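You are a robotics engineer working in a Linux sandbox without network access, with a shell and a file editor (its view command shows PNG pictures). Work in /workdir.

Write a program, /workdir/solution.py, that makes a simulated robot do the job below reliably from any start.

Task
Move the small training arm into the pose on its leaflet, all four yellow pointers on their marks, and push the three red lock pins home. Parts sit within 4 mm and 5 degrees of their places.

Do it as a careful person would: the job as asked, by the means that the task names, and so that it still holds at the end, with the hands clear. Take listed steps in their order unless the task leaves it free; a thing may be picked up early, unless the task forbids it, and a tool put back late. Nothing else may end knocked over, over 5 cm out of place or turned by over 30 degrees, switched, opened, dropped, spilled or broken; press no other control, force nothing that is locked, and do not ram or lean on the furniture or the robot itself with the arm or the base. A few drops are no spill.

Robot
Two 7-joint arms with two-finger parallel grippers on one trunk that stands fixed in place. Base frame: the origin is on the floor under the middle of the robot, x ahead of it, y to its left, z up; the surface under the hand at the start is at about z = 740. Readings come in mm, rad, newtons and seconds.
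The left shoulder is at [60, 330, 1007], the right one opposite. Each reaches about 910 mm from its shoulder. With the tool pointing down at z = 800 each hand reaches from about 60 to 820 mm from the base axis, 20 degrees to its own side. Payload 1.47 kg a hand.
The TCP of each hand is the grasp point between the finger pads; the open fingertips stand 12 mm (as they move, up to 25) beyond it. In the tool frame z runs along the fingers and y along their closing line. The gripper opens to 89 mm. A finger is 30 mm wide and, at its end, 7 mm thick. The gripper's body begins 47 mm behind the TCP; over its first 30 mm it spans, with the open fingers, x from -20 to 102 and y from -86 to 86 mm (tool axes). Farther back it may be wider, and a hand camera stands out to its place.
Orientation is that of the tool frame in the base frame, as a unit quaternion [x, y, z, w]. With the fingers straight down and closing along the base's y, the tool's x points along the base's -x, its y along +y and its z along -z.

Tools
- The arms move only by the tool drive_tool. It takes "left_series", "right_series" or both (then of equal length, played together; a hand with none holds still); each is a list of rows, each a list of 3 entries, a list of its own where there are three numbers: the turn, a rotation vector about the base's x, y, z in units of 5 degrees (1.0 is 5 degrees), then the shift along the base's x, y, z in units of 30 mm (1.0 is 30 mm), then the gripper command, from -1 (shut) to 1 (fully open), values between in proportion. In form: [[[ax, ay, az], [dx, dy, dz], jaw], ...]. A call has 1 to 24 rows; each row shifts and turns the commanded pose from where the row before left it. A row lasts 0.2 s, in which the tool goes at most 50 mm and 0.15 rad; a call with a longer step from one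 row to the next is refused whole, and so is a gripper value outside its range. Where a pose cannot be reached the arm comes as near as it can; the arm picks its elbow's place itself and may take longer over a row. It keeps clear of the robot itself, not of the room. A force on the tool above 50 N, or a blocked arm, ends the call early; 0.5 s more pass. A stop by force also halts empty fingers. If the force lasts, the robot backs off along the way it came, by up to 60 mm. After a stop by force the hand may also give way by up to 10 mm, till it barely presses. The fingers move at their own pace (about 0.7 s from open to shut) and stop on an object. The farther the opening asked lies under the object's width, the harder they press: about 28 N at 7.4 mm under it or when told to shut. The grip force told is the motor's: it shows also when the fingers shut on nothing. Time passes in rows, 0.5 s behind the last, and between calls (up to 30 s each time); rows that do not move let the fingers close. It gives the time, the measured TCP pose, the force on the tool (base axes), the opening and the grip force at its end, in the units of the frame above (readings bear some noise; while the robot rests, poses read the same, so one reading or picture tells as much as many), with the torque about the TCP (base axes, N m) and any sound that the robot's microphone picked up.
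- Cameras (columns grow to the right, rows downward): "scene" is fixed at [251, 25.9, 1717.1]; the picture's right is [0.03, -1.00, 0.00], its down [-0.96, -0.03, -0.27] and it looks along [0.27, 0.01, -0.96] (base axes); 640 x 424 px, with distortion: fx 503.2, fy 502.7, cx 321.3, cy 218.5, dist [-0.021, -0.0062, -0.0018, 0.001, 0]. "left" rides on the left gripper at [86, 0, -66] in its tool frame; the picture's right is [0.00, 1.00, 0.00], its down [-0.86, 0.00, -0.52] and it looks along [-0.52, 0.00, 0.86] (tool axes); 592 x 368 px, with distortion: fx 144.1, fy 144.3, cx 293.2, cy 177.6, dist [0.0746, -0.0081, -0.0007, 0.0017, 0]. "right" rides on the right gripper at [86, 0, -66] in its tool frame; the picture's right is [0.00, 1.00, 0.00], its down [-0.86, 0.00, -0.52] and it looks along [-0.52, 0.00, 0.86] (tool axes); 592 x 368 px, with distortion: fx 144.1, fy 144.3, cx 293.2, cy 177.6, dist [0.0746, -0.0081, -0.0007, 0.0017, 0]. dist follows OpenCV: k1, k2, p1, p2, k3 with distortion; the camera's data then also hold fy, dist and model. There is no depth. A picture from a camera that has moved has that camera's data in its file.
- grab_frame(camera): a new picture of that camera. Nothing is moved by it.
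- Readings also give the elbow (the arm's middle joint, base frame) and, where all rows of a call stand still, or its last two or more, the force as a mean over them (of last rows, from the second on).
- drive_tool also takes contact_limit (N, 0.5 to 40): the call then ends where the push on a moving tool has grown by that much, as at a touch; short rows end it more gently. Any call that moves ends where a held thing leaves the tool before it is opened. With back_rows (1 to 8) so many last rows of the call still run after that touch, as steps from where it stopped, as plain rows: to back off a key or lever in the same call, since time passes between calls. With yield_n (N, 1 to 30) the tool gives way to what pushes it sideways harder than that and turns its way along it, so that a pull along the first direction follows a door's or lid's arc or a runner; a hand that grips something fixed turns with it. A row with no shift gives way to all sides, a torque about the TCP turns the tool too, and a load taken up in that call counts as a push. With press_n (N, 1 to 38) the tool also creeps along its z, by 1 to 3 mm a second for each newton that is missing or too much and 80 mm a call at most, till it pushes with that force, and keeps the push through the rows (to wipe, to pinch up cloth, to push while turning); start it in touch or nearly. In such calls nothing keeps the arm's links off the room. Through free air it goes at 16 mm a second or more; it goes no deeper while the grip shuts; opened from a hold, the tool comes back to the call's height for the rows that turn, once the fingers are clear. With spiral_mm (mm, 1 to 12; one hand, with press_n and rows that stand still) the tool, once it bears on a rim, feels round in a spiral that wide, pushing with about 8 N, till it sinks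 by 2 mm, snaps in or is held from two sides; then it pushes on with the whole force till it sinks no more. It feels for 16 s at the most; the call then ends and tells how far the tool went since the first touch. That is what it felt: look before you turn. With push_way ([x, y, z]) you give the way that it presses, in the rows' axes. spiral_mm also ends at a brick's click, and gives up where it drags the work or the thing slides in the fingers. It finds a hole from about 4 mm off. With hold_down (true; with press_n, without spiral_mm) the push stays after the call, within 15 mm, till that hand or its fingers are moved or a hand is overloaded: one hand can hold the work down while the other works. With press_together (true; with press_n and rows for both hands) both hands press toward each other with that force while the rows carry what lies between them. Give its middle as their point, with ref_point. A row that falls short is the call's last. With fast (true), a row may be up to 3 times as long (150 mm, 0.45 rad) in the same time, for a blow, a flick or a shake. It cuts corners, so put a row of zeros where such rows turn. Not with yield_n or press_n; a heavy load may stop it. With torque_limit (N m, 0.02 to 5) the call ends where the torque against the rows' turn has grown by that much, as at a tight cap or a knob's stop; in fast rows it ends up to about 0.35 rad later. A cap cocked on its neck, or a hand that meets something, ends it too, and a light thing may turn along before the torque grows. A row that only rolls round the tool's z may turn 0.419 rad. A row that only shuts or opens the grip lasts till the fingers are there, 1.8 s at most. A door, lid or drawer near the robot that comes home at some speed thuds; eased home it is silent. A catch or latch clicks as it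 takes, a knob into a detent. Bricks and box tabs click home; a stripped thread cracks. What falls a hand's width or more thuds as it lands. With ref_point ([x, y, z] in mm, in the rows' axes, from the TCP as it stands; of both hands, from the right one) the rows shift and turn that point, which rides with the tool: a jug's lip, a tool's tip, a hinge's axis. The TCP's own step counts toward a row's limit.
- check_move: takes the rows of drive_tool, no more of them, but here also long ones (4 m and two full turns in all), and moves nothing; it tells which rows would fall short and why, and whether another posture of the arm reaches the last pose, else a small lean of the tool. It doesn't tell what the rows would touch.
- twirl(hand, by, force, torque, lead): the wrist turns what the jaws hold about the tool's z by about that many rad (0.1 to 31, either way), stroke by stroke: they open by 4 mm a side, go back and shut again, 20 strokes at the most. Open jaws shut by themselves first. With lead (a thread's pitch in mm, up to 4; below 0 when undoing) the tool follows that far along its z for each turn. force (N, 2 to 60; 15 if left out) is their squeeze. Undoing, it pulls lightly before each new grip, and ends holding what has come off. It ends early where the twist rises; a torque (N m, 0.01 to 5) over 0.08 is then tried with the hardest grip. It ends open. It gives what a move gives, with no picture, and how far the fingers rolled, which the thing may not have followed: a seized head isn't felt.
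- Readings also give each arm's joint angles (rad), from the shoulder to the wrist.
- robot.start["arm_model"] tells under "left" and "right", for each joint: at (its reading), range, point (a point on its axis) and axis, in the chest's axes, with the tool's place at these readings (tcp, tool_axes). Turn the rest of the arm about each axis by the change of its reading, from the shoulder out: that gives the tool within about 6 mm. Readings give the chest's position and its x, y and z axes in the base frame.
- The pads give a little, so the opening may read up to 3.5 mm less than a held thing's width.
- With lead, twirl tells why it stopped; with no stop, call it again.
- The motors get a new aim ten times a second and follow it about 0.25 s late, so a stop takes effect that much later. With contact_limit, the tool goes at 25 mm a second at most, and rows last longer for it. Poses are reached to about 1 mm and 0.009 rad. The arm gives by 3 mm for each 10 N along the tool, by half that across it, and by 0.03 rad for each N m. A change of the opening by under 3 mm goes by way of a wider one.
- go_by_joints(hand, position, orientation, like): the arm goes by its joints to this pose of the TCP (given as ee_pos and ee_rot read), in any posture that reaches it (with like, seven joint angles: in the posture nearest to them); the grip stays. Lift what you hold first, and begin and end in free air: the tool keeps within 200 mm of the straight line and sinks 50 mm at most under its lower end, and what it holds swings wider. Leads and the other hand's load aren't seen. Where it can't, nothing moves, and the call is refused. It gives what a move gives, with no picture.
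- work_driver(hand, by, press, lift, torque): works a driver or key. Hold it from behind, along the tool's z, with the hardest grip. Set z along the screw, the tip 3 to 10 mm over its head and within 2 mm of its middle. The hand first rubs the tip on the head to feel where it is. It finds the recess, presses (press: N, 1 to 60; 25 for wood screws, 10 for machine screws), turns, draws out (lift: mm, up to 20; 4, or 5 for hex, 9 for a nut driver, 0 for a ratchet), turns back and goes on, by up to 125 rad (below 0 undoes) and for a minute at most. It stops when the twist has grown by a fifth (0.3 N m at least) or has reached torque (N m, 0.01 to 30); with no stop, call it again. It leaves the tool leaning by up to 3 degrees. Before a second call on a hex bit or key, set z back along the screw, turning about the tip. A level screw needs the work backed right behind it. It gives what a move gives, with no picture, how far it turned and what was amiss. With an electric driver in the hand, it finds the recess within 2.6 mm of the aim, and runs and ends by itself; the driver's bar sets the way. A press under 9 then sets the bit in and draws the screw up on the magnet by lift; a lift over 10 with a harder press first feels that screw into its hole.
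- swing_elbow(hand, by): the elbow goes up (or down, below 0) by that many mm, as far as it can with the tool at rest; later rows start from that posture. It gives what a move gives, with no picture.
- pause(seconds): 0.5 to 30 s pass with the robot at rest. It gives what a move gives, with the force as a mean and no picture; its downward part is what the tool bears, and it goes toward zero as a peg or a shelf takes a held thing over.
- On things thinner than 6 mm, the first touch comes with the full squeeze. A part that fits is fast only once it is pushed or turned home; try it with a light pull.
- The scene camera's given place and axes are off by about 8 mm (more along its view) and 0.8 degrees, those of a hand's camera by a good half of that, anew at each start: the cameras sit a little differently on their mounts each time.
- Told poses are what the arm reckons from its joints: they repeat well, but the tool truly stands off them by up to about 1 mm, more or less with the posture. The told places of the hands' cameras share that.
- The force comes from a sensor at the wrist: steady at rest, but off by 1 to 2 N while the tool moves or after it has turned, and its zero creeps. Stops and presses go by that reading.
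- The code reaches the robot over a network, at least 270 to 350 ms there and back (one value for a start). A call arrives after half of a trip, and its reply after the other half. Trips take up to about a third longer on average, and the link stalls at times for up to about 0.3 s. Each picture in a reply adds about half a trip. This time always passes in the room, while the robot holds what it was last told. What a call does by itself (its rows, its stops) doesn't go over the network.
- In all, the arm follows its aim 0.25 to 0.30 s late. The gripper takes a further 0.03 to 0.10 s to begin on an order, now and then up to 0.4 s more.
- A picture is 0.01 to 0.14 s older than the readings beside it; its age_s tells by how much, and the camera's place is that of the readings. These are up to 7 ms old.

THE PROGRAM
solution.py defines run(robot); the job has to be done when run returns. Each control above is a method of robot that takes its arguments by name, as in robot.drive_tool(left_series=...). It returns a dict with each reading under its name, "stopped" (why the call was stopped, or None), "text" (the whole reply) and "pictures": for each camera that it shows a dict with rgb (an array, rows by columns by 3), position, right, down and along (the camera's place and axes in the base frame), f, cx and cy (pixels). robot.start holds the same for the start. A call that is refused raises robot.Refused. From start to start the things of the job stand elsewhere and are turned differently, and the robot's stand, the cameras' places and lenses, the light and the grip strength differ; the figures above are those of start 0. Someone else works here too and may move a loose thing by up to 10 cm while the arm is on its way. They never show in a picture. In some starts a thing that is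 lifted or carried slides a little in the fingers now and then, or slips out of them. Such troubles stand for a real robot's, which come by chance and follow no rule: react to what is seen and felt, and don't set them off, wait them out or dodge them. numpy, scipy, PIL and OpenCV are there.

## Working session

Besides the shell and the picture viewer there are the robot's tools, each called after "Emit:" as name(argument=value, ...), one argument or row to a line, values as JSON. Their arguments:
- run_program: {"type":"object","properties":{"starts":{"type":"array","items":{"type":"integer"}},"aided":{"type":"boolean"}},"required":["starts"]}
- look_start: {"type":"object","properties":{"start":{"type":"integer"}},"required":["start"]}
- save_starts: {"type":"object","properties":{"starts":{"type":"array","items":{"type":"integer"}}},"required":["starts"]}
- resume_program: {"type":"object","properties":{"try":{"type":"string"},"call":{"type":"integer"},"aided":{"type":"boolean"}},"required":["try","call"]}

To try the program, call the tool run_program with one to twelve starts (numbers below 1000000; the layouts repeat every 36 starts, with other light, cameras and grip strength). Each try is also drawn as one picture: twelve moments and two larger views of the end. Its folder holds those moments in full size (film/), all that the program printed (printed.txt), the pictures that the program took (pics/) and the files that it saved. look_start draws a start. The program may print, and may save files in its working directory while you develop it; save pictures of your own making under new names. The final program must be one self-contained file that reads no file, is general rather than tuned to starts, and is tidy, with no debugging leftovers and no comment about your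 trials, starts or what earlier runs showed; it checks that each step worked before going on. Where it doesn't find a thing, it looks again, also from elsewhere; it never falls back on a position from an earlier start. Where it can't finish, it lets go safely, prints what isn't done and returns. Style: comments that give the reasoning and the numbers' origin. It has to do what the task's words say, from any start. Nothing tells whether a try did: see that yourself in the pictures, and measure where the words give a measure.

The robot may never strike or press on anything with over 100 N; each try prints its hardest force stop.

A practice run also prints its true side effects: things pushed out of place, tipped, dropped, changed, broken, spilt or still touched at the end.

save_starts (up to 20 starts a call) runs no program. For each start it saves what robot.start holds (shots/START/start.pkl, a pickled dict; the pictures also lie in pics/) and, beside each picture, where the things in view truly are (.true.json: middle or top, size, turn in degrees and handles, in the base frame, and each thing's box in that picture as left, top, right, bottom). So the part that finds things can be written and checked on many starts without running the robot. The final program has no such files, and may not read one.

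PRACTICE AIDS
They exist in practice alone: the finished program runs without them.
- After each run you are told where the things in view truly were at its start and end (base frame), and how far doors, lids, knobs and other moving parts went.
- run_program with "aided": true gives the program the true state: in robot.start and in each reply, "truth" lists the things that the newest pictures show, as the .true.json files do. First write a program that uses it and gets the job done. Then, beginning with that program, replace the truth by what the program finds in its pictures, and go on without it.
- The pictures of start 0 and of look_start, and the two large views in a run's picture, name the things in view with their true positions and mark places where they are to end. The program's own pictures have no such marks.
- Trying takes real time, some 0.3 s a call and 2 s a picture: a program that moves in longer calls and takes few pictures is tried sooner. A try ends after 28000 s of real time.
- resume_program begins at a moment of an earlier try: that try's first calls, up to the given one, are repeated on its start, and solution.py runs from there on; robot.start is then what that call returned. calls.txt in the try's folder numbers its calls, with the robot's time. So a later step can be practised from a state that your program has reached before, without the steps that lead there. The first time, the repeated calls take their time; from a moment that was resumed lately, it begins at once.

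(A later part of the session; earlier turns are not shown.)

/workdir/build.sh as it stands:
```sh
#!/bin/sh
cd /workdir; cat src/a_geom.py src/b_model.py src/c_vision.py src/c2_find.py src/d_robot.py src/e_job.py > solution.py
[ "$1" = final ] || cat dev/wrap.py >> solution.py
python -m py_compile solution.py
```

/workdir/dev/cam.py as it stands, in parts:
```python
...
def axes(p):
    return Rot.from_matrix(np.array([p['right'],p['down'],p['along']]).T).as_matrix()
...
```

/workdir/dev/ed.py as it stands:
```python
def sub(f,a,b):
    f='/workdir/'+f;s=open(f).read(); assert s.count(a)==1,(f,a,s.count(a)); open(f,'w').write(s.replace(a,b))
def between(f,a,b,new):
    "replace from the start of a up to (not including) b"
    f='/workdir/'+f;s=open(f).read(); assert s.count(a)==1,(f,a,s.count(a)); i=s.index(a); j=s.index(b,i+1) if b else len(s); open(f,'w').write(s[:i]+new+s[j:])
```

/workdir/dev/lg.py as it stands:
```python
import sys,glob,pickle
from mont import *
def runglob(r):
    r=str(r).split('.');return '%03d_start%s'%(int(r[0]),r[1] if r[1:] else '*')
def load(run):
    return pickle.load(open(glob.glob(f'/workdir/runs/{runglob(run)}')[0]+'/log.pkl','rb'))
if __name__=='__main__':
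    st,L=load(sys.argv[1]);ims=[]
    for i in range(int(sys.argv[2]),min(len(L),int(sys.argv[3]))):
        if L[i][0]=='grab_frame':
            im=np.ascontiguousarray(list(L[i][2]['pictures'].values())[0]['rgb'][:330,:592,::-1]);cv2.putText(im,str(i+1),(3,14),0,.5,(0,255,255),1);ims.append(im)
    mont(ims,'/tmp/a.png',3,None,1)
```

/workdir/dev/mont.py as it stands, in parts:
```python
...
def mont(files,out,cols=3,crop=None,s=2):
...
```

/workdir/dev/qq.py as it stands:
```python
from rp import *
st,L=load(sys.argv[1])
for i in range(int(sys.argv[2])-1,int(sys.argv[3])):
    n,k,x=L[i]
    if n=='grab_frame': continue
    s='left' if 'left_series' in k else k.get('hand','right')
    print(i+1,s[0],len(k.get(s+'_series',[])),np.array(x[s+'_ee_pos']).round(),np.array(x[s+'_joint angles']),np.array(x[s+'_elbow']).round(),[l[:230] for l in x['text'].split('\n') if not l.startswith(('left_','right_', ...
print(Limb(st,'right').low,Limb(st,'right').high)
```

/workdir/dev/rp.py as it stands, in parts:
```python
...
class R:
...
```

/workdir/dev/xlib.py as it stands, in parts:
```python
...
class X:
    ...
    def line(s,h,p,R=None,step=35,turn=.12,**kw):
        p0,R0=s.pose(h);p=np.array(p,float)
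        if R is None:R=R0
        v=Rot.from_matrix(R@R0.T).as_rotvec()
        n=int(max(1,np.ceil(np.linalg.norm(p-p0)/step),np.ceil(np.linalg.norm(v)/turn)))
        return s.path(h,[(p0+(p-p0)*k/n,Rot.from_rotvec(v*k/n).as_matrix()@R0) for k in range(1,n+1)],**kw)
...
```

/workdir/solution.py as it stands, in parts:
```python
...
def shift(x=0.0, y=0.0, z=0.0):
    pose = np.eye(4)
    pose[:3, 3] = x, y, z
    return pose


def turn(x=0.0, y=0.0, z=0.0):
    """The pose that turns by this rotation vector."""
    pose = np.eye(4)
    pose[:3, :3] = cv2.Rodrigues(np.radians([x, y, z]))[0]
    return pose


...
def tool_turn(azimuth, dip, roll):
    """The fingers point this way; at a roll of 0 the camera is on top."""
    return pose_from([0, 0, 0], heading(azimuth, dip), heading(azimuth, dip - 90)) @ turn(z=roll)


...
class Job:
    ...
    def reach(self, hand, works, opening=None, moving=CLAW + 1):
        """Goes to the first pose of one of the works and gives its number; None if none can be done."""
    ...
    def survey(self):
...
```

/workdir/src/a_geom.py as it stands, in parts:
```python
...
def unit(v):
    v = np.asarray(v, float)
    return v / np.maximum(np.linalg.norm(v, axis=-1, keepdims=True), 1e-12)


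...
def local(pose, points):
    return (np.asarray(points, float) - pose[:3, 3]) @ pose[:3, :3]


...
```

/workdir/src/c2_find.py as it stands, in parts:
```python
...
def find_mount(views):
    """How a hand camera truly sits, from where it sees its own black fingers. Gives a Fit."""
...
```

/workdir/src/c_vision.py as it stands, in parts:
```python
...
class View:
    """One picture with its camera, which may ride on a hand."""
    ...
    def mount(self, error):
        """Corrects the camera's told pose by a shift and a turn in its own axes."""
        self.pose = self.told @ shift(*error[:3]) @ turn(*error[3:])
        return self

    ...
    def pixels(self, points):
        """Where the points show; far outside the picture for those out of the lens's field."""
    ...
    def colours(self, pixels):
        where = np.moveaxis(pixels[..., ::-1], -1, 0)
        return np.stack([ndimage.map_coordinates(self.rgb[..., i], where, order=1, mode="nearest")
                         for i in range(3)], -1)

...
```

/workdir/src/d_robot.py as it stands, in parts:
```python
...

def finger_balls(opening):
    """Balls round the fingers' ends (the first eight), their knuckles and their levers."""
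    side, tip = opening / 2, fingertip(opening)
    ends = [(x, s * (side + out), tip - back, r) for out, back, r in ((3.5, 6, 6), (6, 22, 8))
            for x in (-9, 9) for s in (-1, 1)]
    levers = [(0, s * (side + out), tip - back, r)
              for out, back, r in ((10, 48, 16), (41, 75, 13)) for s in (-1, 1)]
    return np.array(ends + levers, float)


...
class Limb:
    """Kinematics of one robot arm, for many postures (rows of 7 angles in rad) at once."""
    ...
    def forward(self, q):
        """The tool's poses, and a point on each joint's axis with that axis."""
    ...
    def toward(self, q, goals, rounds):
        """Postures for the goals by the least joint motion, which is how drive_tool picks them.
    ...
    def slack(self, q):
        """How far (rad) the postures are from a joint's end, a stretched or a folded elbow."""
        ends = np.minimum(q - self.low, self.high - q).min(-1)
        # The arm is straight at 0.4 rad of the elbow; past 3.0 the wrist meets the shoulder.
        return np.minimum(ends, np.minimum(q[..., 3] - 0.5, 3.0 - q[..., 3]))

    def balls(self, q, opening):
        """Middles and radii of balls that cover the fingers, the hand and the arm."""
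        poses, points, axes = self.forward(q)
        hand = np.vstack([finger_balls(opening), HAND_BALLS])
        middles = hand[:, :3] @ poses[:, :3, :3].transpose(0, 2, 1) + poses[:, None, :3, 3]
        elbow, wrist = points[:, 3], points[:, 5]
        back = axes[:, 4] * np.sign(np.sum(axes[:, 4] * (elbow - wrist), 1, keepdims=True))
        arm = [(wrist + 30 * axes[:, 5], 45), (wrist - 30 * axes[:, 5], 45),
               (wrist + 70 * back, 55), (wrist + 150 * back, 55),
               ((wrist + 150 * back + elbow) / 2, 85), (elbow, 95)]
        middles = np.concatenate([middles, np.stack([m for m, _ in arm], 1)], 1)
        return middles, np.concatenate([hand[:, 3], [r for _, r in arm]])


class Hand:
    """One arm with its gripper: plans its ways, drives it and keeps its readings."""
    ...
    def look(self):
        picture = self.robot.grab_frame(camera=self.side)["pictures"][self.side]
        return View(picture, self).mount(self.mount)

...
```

View /workdir/runs/021_start15/film.png

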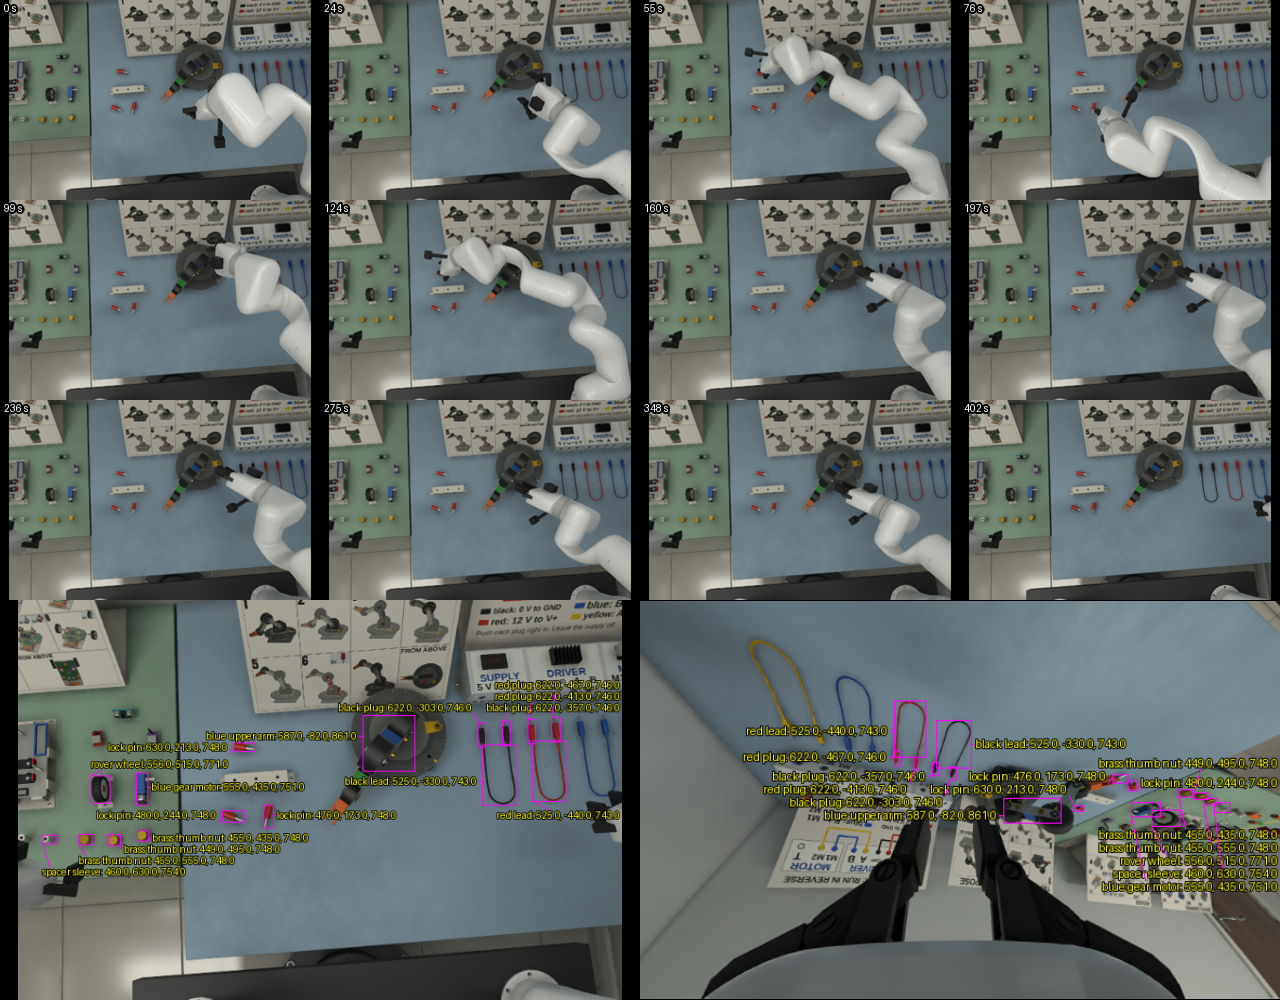

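```bash
cd /workdir/dev && export OMP_NUM_THREADS=1 && cat > t26.py <<'EOF'
from rp import *
ims=[]
for n,side in ((15,'right'),(8,'right'),(2,'left'),(20,'left')):
    st=pickle.load(open(f'/workdir/shots/{n}/start.pkl','rb'));v=View(st['pictures']['scene']);l=Limb(st,side);q=np.array([st[side+'_joint angles']])
    P,pt,ax=l.forward(q);e,w=pt[0,3],pt[0,5];back=ax[0,4]*np.sign(ax[0,4]@(e-w))
    print(side,'axis6',ax[0,5],'axis4',ax[0,3],'axis5.back',ax[0,4]@back,'axis7.z',ax[0,6]@P[0,:3,2],'wrist in tool',local(P[0],w), 'handed',np.cross(P[0,:3,2],unit(P[0,:3,3]-w))@ax[0,5])
    xs,ys=np.arange(-150,420),np.arange(-130,130)
    pts=w+xs[None,:,None]*back+ys[:,None,None]*ax[0,5]
    im=np.ascontiguousarray(v.colours(v.pixels(pts)).astype(np.uint8)[...,::-1])
    for x in range(-150,420,50): cv2.line(im,(x+150,0),(x+150,260),(0,200,0) if x else (0,0,255))
    for y in range(-100,130,50): cv2.line(im,(0,y+130),(570,y+130),(0,200,0) if y else (0,0,255))
    m,r=l.balls(q,30)
    for a,b in zip(m[0,-8:],r[-8:]): cv2.circle(im,(int((a-w)@back+150),int((a-w)@ax[0,5]+130)),int(b),(255,0,0))
    ims.append(im)
mont(ims,'/tmp/a.png',2,None,1)
EOF
python t26.py
```

```text
right axis6 [-0.63  0.78 -0.  ] axis4 [-0.62  0.78  0.02] axis5.back -0.9999999999999998 axis7.z 1.0000000000000002 wrist in tool [  59.04  -47.83 -246.85] handed -0.29419973663477567
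right axis6 [-0.65  0.76 -0.  ] axis4 [-0.57  0.76  0.3 ] axis5.back -1.0 axis7.z 1.0000000000000004 wrist in tool [  57.87  -49.36 -246.78] handed -0.29454353734425154
left axis6 [-0.38  0.92  0.  ] axis4 [-0.34  0.91  0.24] axis5.back 1.0000000000000002 axis7.z -1.0000000000000002 wrist in tool [  70.32  -28.9  -246.79] handed -0.29440650183277856
left axis6 [0.57 0.82 0.  ] axis4 [ 0.57  0.82 -0.  ] axis5.back 1.0000000000000002 axis7.z -1.0000000000000002 wrist in tool [  62.61   43.08 -246.78] handed -0.29432335828320094
```

View /tmp/a.png

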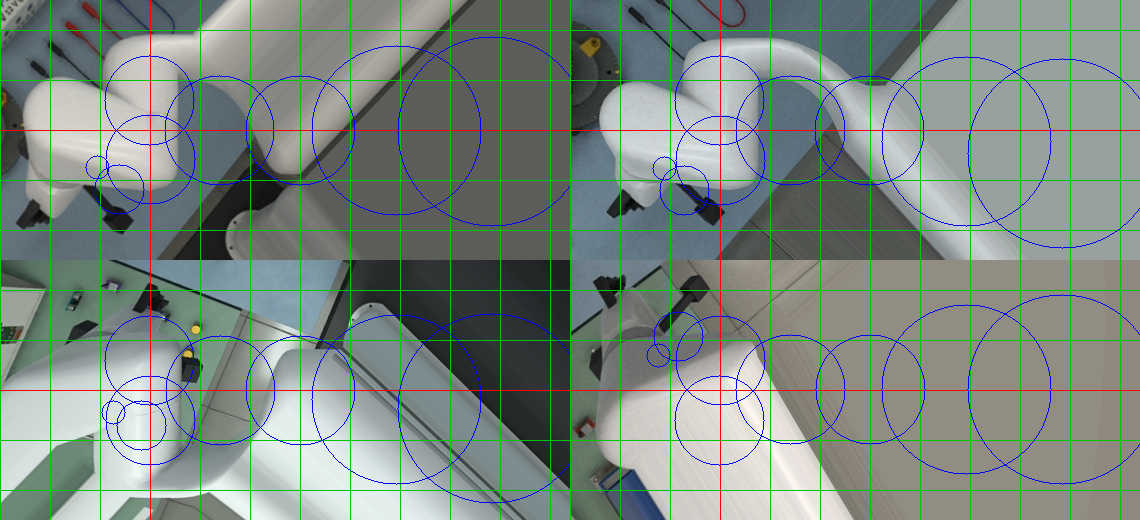

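```bash
cd /workdir/dev && export OMP_NUM_THREADS=1 && python - <<'EOF'
from ed import *
f='src/d_robot.py'
between(f,'        back = axes[:, 4] * np.sign','        middles = np.concatenate([middles','''        # The forearm ends in a neck that curves round the wrist, on the outer side of each arm.
        back, neck = -self.sense[0] * axes[:, 4], -self.sense[0] * axes[:, 5]
        arm = [(wrist + along * back + aside * neck, radius) for along, aside, radius in FOREARM_BALLS]
        arm.append((elbow, 95))
''')
sub(f,'''

def finger_balls''','''# The same for the forearm: how far back from the wrist, how far to the side, and the radius.
FOREARM_BALLS = [(0, -30, 50), (0, 15, 45), (0, 65, 50), (55, 65, 40), (105, 35, 45), (150, 0, 55),
                 (215, 0, 55), (280, 0, 60)]


def finger_balls''')
EOF
cat > hack.py <<'EOF'

def _run(robot):
    j = Job(robot); j.survey(); r, l = j.right, j.left
    j.reach(l, [[shift(480, 330, 1080) @ tool_turn(-100, 10, roll)] for roll in (180, 90, -90, 0)])
    for pose in (shift(520, -120, 950) @ tool_turn(20, 30, 90), shift(600, -50, 1100) @ tool_turn(20, 10, 130), shift(450, -50, 850) @ tool_turn(20, 90, 130), shift(600, -150, 1080) @ tool_turn(-30, 30, 130)):
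        if j.reach(r, [[pose @ turn(z=a)] for a in (0, 90, -90)]) is not None:
            l.look(); robot.grab_frame(camera='scene')
EOF
cd .. && ./build.sh && cat dev/hack.py >> solution.py
```

```text
(no output)
```

Emit:
run_program(
  starts=[8],
  aided=true,
)

```text
start 8: the program ran to its end; ended at 37 s after 19 calls; force stops 0; side effects: none; picture: runs/022_start8/film.png
truly, at the start (base frame, mm): lock pin middle [746.0, 154.0, 748.0], turned 75.0 degrees; lock pin middle [545.0, 31.0, 748.0], turned 109.0 degrees; lock pin middle [615.0, -9.0, 748.0], turned -119.0 degrees; green forearm middle [667.0, -146.0, 903.0], turned to -96.0 degrees (shut -105.0, open 20.0); orange claw middle [626.0, -97.0, 829.0], turned to 45.0 degrees (shut -80.0, open 80.0); blue upper arm middle [698.0, -182.0, 871.0], turned to 43.0 degrees (shut 30.0, open 120.0); training arm turntable middle [725.0, -216.0, 819.0], turned to 40.0 degrees (shut -60.0, open 60.0); spacer sleeve middle [560.0, 530.0, 754.0], turned 90.0 degrees; brass thumb nut middle [555.0, 455.0, 748.0], turned 90.0 degrees; brass thumb nut middle [549.0, 395.0, 748.0], turned 90.0 degrees
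truly, at the end (base frame, mm): lock pin middle [746.0, 154.0, 748.0], turned 75.0 degrees; lock pin middle [545.0, 31.0, 748.0], turned 109.0 degrees; lock pin middle [615.0, -9.0, 748.0], turned -119.0 degrees; green forearm middle [667.0, -146.0, 903.0], turned to -96.0 degrees (shut -105.0, open 20.0); blue upper arm middle [698.0, -182.0, 871.0], turned to 43.0 degrees (shut 30.0, open 120.0); orange claw middle [626.0, -97.0, 829.0], turned to 45.0 degrees (shut -80.0, open 80.0); training arm turntable middle [725.0, -216.0, 819.0], turned to 40.0 degrees (shut -60.0, open 60.0); brass thumb nut middle [555.0, 335.0, 748.0], turned 90.0 degrees; brass thumb nut middle [549.0, 395.0, 748.0], turned 90.0 degrees; brass thumb nut middle [555.0, 455.0, 748.0], turned 90.0 degrees; rover wheel middle [656.0, 415.0, 771.0], turned -180.0 degrees; blue gear motor middle [655.0, 335.0, 751.0], turned -90.0 degrees; spacer sleeve middle [560.0, 530.0, 754.0], turned 90.0 degrees; leaflet middle [947.0, -107.0, 873.0], turned -86.0 degrees; radio module middle [765.0, 310.0, 760.0], turned -88.0 degrees; black plug middle [722.0, -403.0, 746.0], turned -90.0 degrees
truly, parts that move: green forearm turns from -105 (shut) to 20 (open) degrees: -96 at the start, -96 to -96 on the way, -96 at the end; orange claw turns from -80 (shut) to 80 (open) degrees: 45 at the start, 45 to 45 on the way, 45 at the end; blue upper arm turns from 30 (shut) to 120 (open) degrees: 43 at the start, 43 to 43 on the way, 43 at the end; training arm turntable turns from -60 (shut) to 60 (open) degrees: 40 at the start, 40 to 40 on the way, 40 at the end
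```

```bash
cd /workdir/dev && export OMP_NUM_THREADS=1 && cat > t27.py <<'EOF'
from rp import *
st,L=load('22.8');rd=dict(st);l=Limb(st,'right');ims=[];print(l.sense,Limb(st,'left').sense)
H=Hand(R(st),'left',rd);lm=find_mount([View(st['pictures']['left'],H)]).numbers
for i,(n,k,x) in enumerate(L):
    if n!='grab_frame': rd.update(x);continue
    if i<7: continue
    v=View(x['pictures'][k['camera']])
    if k['camera']=='left': v.mount(lm)
    m,r=l.balls(np.array([rd['right_joint angles']]),rd['right_gripper_width']);mask=np.zeros(v.rgb.shape[:2],np.uint8)
    S=unit(np.random.randn(400,3))
    for a,b in zip(m[0],r):
        p=v.pixels(a+b*S);p=np.int32(p[p[:,0]>-999])
        if len(p): cv2.fillConvexPoly(mask,cv2.convexHull(p),1)
    im=v.rgb.astype(np.uint8)[...,::-1].copy();ys,xs=np.nonzero(mask);x0,x1,y0,y1=max(xs.min()-15,0),xs.max()+15,max(ys.min()-15,0),ys.max()+15
    s=min(380/(x1-x0),380/(y1-y0));im,mask=(cv2.resize(a[y0:y1,x0:x1],None,fx=s,fy=s) for a in (im,mask*255))
    cv2.drawContours(im,cv2.findContours(np.uint8(mask>127),cv2.RETR_LIST,1)[0],-1,(0,0,255));ims.append(np.pad(im,((0,382-im.shape[0]),(0,382-im.shape[1]),(0,0))))
mont(ims,'/tmp/a.png',4,None,1)
EOF
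python t27.py
```

```text
[1. 1. 1. 1. 1. 1. 1.] [-1.  1. -1.  1. -1.  1. -1.]
```

View /tmp/a.png

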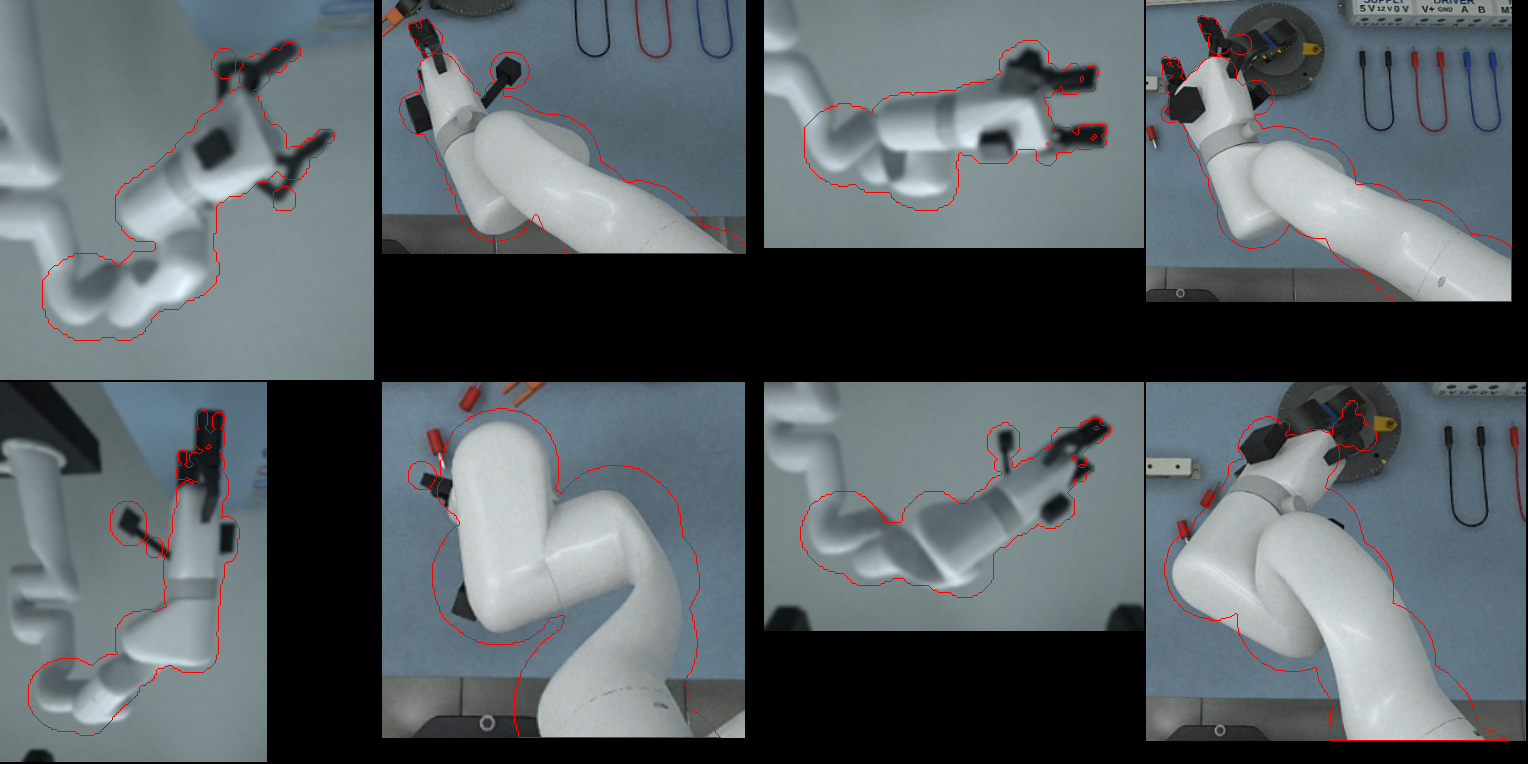

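```bash
cd /workdir/dev && export OMP_NUM_THREADS=1 && cat > t28.py <<'EOF'
from rp import *
C=[]
for d in sorted(glob.glob('/workdir/runs/0*/log.pkl')):
    if int(d[14:17])<17: continue
    st,L=pickle.load(open(d,'rb'));rd=dict(st);LB={s:Limb(st,s) for s in('left','right')}
    for i,(n,k,x) in enumerate(L):
        if n=='grab_frame': continue
        for s in LB:
            rows=k.get(s+'_series',[])
            if len(rows)>=5 and len(k)==1 and not x['stopped']:
                q=np.array(rd[s+'_joint angles']);q1=np.array(x[s+'_joint angles'])
                if np.abs(q-q1).max()<.4: continue
                a=LB[s].forward(q[None])[0][0];P=[a]
                for r in rows: b=turn(*np.array(r[0])*5)@a;b[:3,3]=a[:3,3]+np.array(r[1])*30;a=b;P.append(b)
                C.append((d[14:25],i+1,s,LB[s].__dict__,q,np.array(P),q1,x['time_s']-rd['time_s']))
        rd.update(x)
pickle.dump(C,open('/tmp/ways.pkl','wb'));print(len(C))
EOF
python t28.py; cat > t29.py <<'EOF'
from rp import *
C=pickle.load(open('/tmp/ways.pkl','rb'));E=[]
for name,i,s,ld,q0,P,q1,dt in C:
    l=Limb.__new__(Limb);l.__dict__=ld;q=q0[None];Q=[q0];sv=[]
    for b in P[1:]:
        q,m=l.toward(q,b[None],2);Q.append(q[0]);po,pt,ax=l.forward(q);sv.append(np.linalg.svd(np.hstack([np.cross(ax[0],po[0,:3,3]-pt[0])/300,ax[0]]))[1][-1])
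    Q=np.array(Q);m0,_=l.balls(q,30);m1,_=l.balls(q1[None],30)
    E.append((np.abs(q[0]-q1).max(),np.linalg.norm(m0-m1,axis=2)[0,-9:-3].max(),np.abs(np.diff(Q,axis=0)).max(1).sum(),np.abs(np.diff(Q,axis=0)).max(),min(sv),l.slack(Q).min(),len(P)-1))
E=np.array(E);print(np.percentile(E[:,:3],[50,90,97,99,100],axis=0))
for k in np.argsort(-E[:,0])[:22]: print(C[k][0],C[k][1],C[k][2][0],E[k],C[k][6])
EOF
python t29.py
```

```text
1678
[[  0.02   1.94   1.32]
 [  0.06   4.7    2.32]
 [  0.11   9.03   2.85]
 [  0.35  24.84   3.21]
 [  1.79 193.52   5.06]]
018_start20 87 r [  1.79 147.5    3.43   0.41   0.06   0.12  24.  ] [-1.57  1.14  1.32  2.71 -0.44 -0.49  0.32]
018_start6/ 149 r [  1.77 151.98   1.7    0.2    0.01   0.51  11.  ] [-1.72  0.2   1.79  2.14 -2.76 -0.12  0.23]
018_start20 168 r [  1.45 190.33   3.39   0.41   0.03   0.73  19.  ] [-1.57  1.75  1.54  1.71 -0.48  1.11 -1.44]
017_start4/ 172 r [ 1.44 17.8   1.09  0.29  0.01  0.6   5.  ] [ 1.57 -0.07 -0.92  2.43  1.08 -0.39  1.41]
021_start23 156 r [  1.32 103.56   0.88   0.2    0.03   0.58   6.  ] [ 1.85  0.43 -1.55  2.2   1.9   0.23  0.74]
021_start14 241 r [ 0.83 50.6   1.38  0.33  0.01  0.47 15.  ] [-1.06 -0.3   1.66  2.09  1.82  0.01  0.79]
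021_start17 129 r [  0.79 193.52   2.03   0.39   0.02   0.    15.  ] [ 0.75  1.26  0.51  0.39  2.02 -1.68  0.37]
017_start4/ 204 r [ 0.76  8.38  1.48  0.19  0.    0.77 12.  ] [ 1.66 -0.07 -0.8   2.07 -0.43  0.82  1.71]
018_start9/ 9 r [ 0.62 79.4   2.04  0.31  0.07  0.4  11.  ] [ 1.29 -0.22 -1.57  2.45 -1.65 -0.52 -1.38]
018_start9/ 166 r [ 0.49 61.86  2.37  0.19  0.01  0.51 19.  ] [-0.22 -0.76 -0.04  2.51  0.2   1.09  2.48]
017_start4/ 176 r [ 0.47 14.88  1.48  0.16  0.01  0.75 12.  ] [ 2.07 -0.12 -1.19  2.06 -0.51  0.84  1.77]
017_start19 110 r [ 0.46 15.44  1.61  0.08  0.02  1.01 24.  ] [ 1.23  0.17 -0.26  1.85  0.31  0.56 -0.72]
021_start23 138 r [ 0.46 45.48  1.09  0.26  0.03  0.55  6.  ] [ 1.09  0.01 -0.86  2.44 -0.18 -0.28  2.43]
017_start20 170 r [ 0.42 41.69  2.81  0.2   0.01  0.42 20.  ] [ 1.62 -0.65 -1.98  2.17 -0.28  0.45 -1.67]
017_start20 205 r [ 0.41 40.79  2.79  0.2   0.01  0.42 20.  ] [ 1.62 -0.66 -1.97  2.16 -0.32  0.45 -1.64]
020_start18 181 r [ 0.39 36.3   0.96  0.27  0.04  0.57  5.  ] [-0.76 -0.43  1.47  2.33  1.81 -0.08  1.07]
017_start4/ 200 r [0.37 5.15 0.93 0.25 0.02 0.55 5.  ] [ 0.9  -0.05 -0.27  2.45  1.02 -0.36  1.49]
017_start20 240 r [ 0.35 34.33  2.81  0.2   0.01  0.42 20.  ] [ 1.64 -0.62 -2.    2.17 -0.21  0.43 -1.72]
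017_start20 275 r [ 0.31 32.02  2.68  0.21  0.02  0.43 20.  ] [ 1.58 -0.72 -1.94  2.15 -0.41  0.47 -1.59]
020_start13 9 r [ 0.27  1.64  1.75  0.29  0.04  0.55 12.  ] [ 0.39  0.01 -0.73  2.45 -1.55 -0.73 -1.39]
017_start7/ 64 r [ 0.27 24.34  1.54  0.3   0.04  0.54  9.  ] [ 0.79 -0.47 -0.36  2.45 -0.41  0.74 -1.76]
021_start17 124 r [ 0.25 20.47  3.96  0.38  0.01  0.   24.  ] [ 0.24  1.13  1.81  1.17  1.61 -1.36 -3.06]
```

```bash
cd /workdir/dev && export OMP_NUM_THREADS=1 && cat >> t29.py <<'EOF'
for a,b in zip((0,.02,.04,.06,.08,.12,.16),(.02,.04,.06,.08,.12,.16,1)):
    m=(E[:,4]>=a)&(E[:,4]<b);print('sv',a,m.sum(),(E[m,0]>.25).sum(),np.percentile(E[m,1],[90,100]))
for a,b in zip((0,.15,.2,.25,.3,.35),(.15,.2,.25,.3,.35,1)):
    m=(E[:,3]>=a)&(E[:,3]<b);print('step',a,m.sum(),(E[m,0]>.25).sum(),np.percentile(E[m,1],[90,100]))
print('highest',np.percentile([c[5][:,2,3].max() for c in C],[50,90,99,100]),'nearest',np.percentile([c[5][:,0,3].min() for c in C],[0,1,10]))
EOF
python t29.py | tail -14; python qq.py 18.20 85 88 | cut -c1-100;python qq.py 18.6 147 150| cut -c1-100; python qq.py 18.9 7 11| cut -c1-100
```

```text
sv 0 51 11 [ 40.79 193.52]
sv 0.02 35 6 [ 29.81 190.33]
sv 0.04 41 2 [10.84 36.3 ]
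sv 0.06 60 2 [  8.8 147.5]
sv 0.08 125 0 [ 5.76 28.01]
sv 0.12 198 0 [ 4.32 13.41]
sv 0.16 1168 0 [ 3.89 13.62]
step 0 1042 1 [ 3.51 15.44]
step 0.15 319 7 [  5.14 151.98]
step 0.2 127 3 [  6.22 103.56]
step 0.25 71 4 [ 6.37 45.48]
step 0.3 52 3 [16.32 79.4 ]
step 0.35 67 3 [ 20.79 193.52]
highest [1021.81 1119.37 1199.27 1512.53] nearest [218.16 333.86 371.16]
85 r 2 [ 607. -343.  916.] [-1.39  0.29  1.37  2.37 -2.58  0.46  2.13] [ 128. -414. 1284.] ["right j
87 r 24 [ 557. -276.  931.] [-1.57  1.14  1.32  2.71 -0.44 -0.49  0.32] [ 110. -602. 1118.] ["right 
88 r 2 [ 610. -308.  931.] [-1.36  1.18  1.22  2.57 -0.4  -0.78  0.24] [ 166. -591. 1103.] ["right j
[-3.05 -2.02 -3.05 -0.05 -3.05 -1.66 -3.05] [3.05 2.06 3.05 3.16 3.05 3.11 3.05]
147 r 9 [ 586. -336.  857.] [-0.74  0.22  0.7   2.33  0.65  0.3  -2.06] [ 158. -374. 1285.] ["right 
149 r 11 [ 587. -252. 1003.] [-1.72  0.2   1.79  2.14 -2.76 -0.12  0.23] [ 103. -384. 1296.] ["right
[-3.05 -2.02 -3.05 -0.05 -3.05 -1.66 -3.05] [3.05 2.06 3.05 3.16 3.05 3.11 3.05]
7 r 12 [ 591. -304.  892.] [ 1.72 -0.63 -1.75  2.29 -0.71  0.4  -2.45] [ 138. -501. 1238.] ["right j
9 r 11 [ 529. -260.  980.] [ 1.29 -0.22 -1.57  2.45 -1.65 -0.52 -1.38] [  93. -405. 1293.] ["right j
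11 r 10 [ 504. -190.  909.] [ 1.65 -0.98 -1.71  2.43 -2.58  0.02 -0.93] [ 131. -573. 1164.] ["right 
[-3.05 -2.02 -3.05 -0.05 -3.05 -1.66 -3.05] [3.05 2.06 3.05 3.16 3.05 3.11 3.05]
```

```bash
cd /workdir/dev && export OMP_NUM_THREADS=1 && python - <<'EOF'
from rp import *
st,L=load('21.17')
for i in (124,125,126,127,128,129):
    p=[x for n,k,x in L[:i-1] if n!='grab_frame'][-1]['right_ee_pos'];n,k,x=L[i-1]
    print(i,np.array(x['right_ee_pos'])-p,30*np.sum([r[1] for r in k['right_series']],0))
print([l for l in L[124][2]['text'].split('\n') if 'reach' in l or 'command' in l])
EOF
grep -n 'refine\|touch\|measure' ../runs/021_start23/notes.txt | cut -c1-170
```

```text
124 [-118.6  138.6   -4.9] [-117.7   137.66   -5.52]
125 [ 1.1 -0.6 -1. ] [  1.81 -79.33 -34.09]
126 [ 118.9 -141.1  427.7] [ 119.72 -140.65  426.74]
127 [   0.8 -170.1 -591.7] [   0.75 -170.5  -591.  ]
128 [-43.4  62.    0.2] [-43.74  61.78  -0.23]
129 [-2.2 70.1 30.3] [49.18 38.82 36.12]
['right hand out of reach, approached as far as the arm can: row 1 (row 1: joint 7 at its end (1 is at the shoulder); short by 7.0 mm and 0.122 rad)']
1:   11 6 refine 3 True 0.75 [ 725.6 -214.8   -1.    -0.3] [ 40.   43.2 -96.2  45.7] [ 1.  -2.5 10.8 -0.1 -0.1 -0.3] [40.0, 43.0, -96.0, 45.0]
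2:   27 12 refine 3 True 0.79 [ 724.3 -212.6    0.8   -0.1] [ 40.   43.4 -96.   45.4] [ 0.6 -2.6 10.2 -0.   0.1 -0.4] [40.0, 43.0, -96.0, 45.0]
3:   27 12 measure {}
11:   62 24 touch 2.68
15:   96 41 refine 1 True 0.64 [ 724.9 -212.3    1.2   -0.2] [ 40.5  43.5 -96.   45.4] [ 0.5 -2.8 10.2 -0.   0.2 -0.4] [40.0, 43.0, -96.0, 45.0]
16:  109 48 refine 1 True 0.75 [ 725.3 -212.5    1.6   -0.1] [ -0.2  43.4 -96.   45.4] [ 0.5 -2.8 10.2 -0.   0.2 -0.4] [-0.7, 42.9, -96.1, 44.9]
18:  117 51 refine 1 True 0.84 [ 724.7 -213.7    0.7   -0.1] [ -0.5  43.5 -96.2  45.2] [ 0.5 -3.  10.3 -0.   0.2 -0.4] [-0.7, 42.9, -96.1, 44.9]
19:  128 58 refine 1 True 0.84 [ 725.1 -213.4    1.1   -0.1] [ -0.6  74.4 -96.   45.1] [ 0.5 -2.9 10.2  0.   0.2 -0.4] [-0.8, 74.1, -96.2, 44.8]
21:  132 60 refine 1 True 0.82 [ 725.3 -213.8    1.3   -0.1] [ -0.6  74.4 -96.2  45.3] [ 0.5 -3.  10.2  0.   0.2 -0.4] [-0.8, 74.1, -96.2, 44.8]
22:  144 67 refine 1 True 0.9 [ 725.3 -213.7    1.5   -0.1] [ -0.6  74.5 -50.6  44.7] [ 0.5 -2.9 10.2  0.   0.2 -0.4] [-0.8, 74.2, -50.6, 44.8]
24:  150 69 refine 1 True 0.93 [ 725.4 -213.6    1.7   -0.1] [ -0.5  74.5 -50.5  44.6] [ 0.5 -2.9 10.2  0.   0.2 -0.4] [-0.8, 74.2, -50.6, 44.8]
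25:  168 77 refine 1 True 0.88 [ 724.9 -213.6    1.    -0.1] [ -0.6  74.2 -50.4 -59. ] [ 0.5 -3.  10.2  0.   0.2 -0.4] [-0.6, 74.0, -50.3, -59.7]
28:  194 86 refine 3 True 0.81 [ 725.3 -212.6    0.8   -0.1] [ -0.5  74.3 -50.4 -59.4] [ 0.6 -3.  10.3  0.   0.1 -0.4] [-0.6, 74.0, -50.3, -59.7]
29:  194 86 measure {}
35:  216 96 touch 1.5
38:  226 101 refine 1 True 0.7 [ 725.2 -212.6    1.8   -0.1] [ -0.4  74.3 -50.2 -59.4] [ 0.6 -2.9 10.2  0.   0.1 -0.4] [-0.6, 74.0, -50.3, -59.7]
44:  251 113 refine 3 True 0.84 [ 725.3 -212.9    1.5   -0.1] [  0.1  74.2 -50.4 -59.7] [ 0.7 -2.9 10.1  0.   0.1 -0.4] [0.1, 73.9, -50.5, -59.8]
45:  251 113 measure {'turntable': 2.7}
51:  269 123 touch 2.0
54:  283 129 refine 1 True 0.77 [ 725.3 -212.9    1.6   -0.1] [  0.3  74.3 -50.5 -60.1] [ 0.7 -2.9 10.1  0.   0.1 -0.4] [0.1, 73.9, -50.5, -59.8]
60:  309 141 refine 3 True 0.73 [ 724.7 -212.6    0.6   -0. ] [  0.1  74.2 -50.9 -59.5] [ 0.7 -2.9 10.1  0.1  0.1 -0.4] [0.0, 73.8, -50.6, -59.9]
61:  309 141 measure {'turntable': 1.9, 'shoulder': 0.9}
71:  350 159 refine 3 True 0.62 [ 724.7 -212.8   -0.4   -0. ] [ -0.   74.1 -51.2 -59. ] [ 0.7 -2.9 10.2  0.1  0.1 -0.4] [0.0, 73.8, -50.6, -59.9]
72:  350 159 measure {'turntable': -0.4, 'shoulder': -0.0}
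73:  357 161 refine 1 True 0.89 [ 724.6 -212.9   -1.6   -0. ] [ -0.1  74.2 -51.  -59.1] [ 0.7 -3.  10.2  0.1  0.1 -0.4] [0.0, 73.8, -50.6, -59.9]
74:  368 168 refine 1 True 0.9 [ 724.7 -213.    -1.9   -0. ] [ -0.4  75.5 -50.2 -59.4] [ 0.7 -3.  10.2  0.1  0.1 -0.4] [-0.5, 75.2, -50.1, -60.0]
77:  385 175 refine 3 True 0.77 [ 724.1 -212.4   -2.6   -0. ] [ -0.7  75.5 -50.4 -59.3] [ 0.7 -2.9 10.2  0.1  0.1 -0.4] [-0.5, 75.2, -50.1, -60.0]
78:  385 175 measure {'turntable': 2.8, 'shoulder': 0.9}
84:  412 186 touch 2.4
87:  429 193 refine 1 False 0.4 [ 724.1 -212.4   -2.6   -0. ] [ -0.7  75.5 -50.4 -59.3] [ 0.7 -2.9 10.2  0.1  0.1 -0.4] [-0.5, 75.2, -50.1, -60.0]
89:  443 196 STOP stopped in row 2 (right hand): it sank and bears again, or is held from two sides; the commanded pose is now the measured one
96:  464 207 refine 3 True 0.82 [ 725.2 -212.5    0.4   -0. ] [ -0.2  75.3 -50.2 -60.3] [ 0.7 -2.9 10.2  0.1  0.1 -0.4] [-0.3, 74.9, -50.5, -60.2]
97:  464 207 measure {'turntable': 1.7, 'shoulder': 0.9, 'elbow': 1.0}
```

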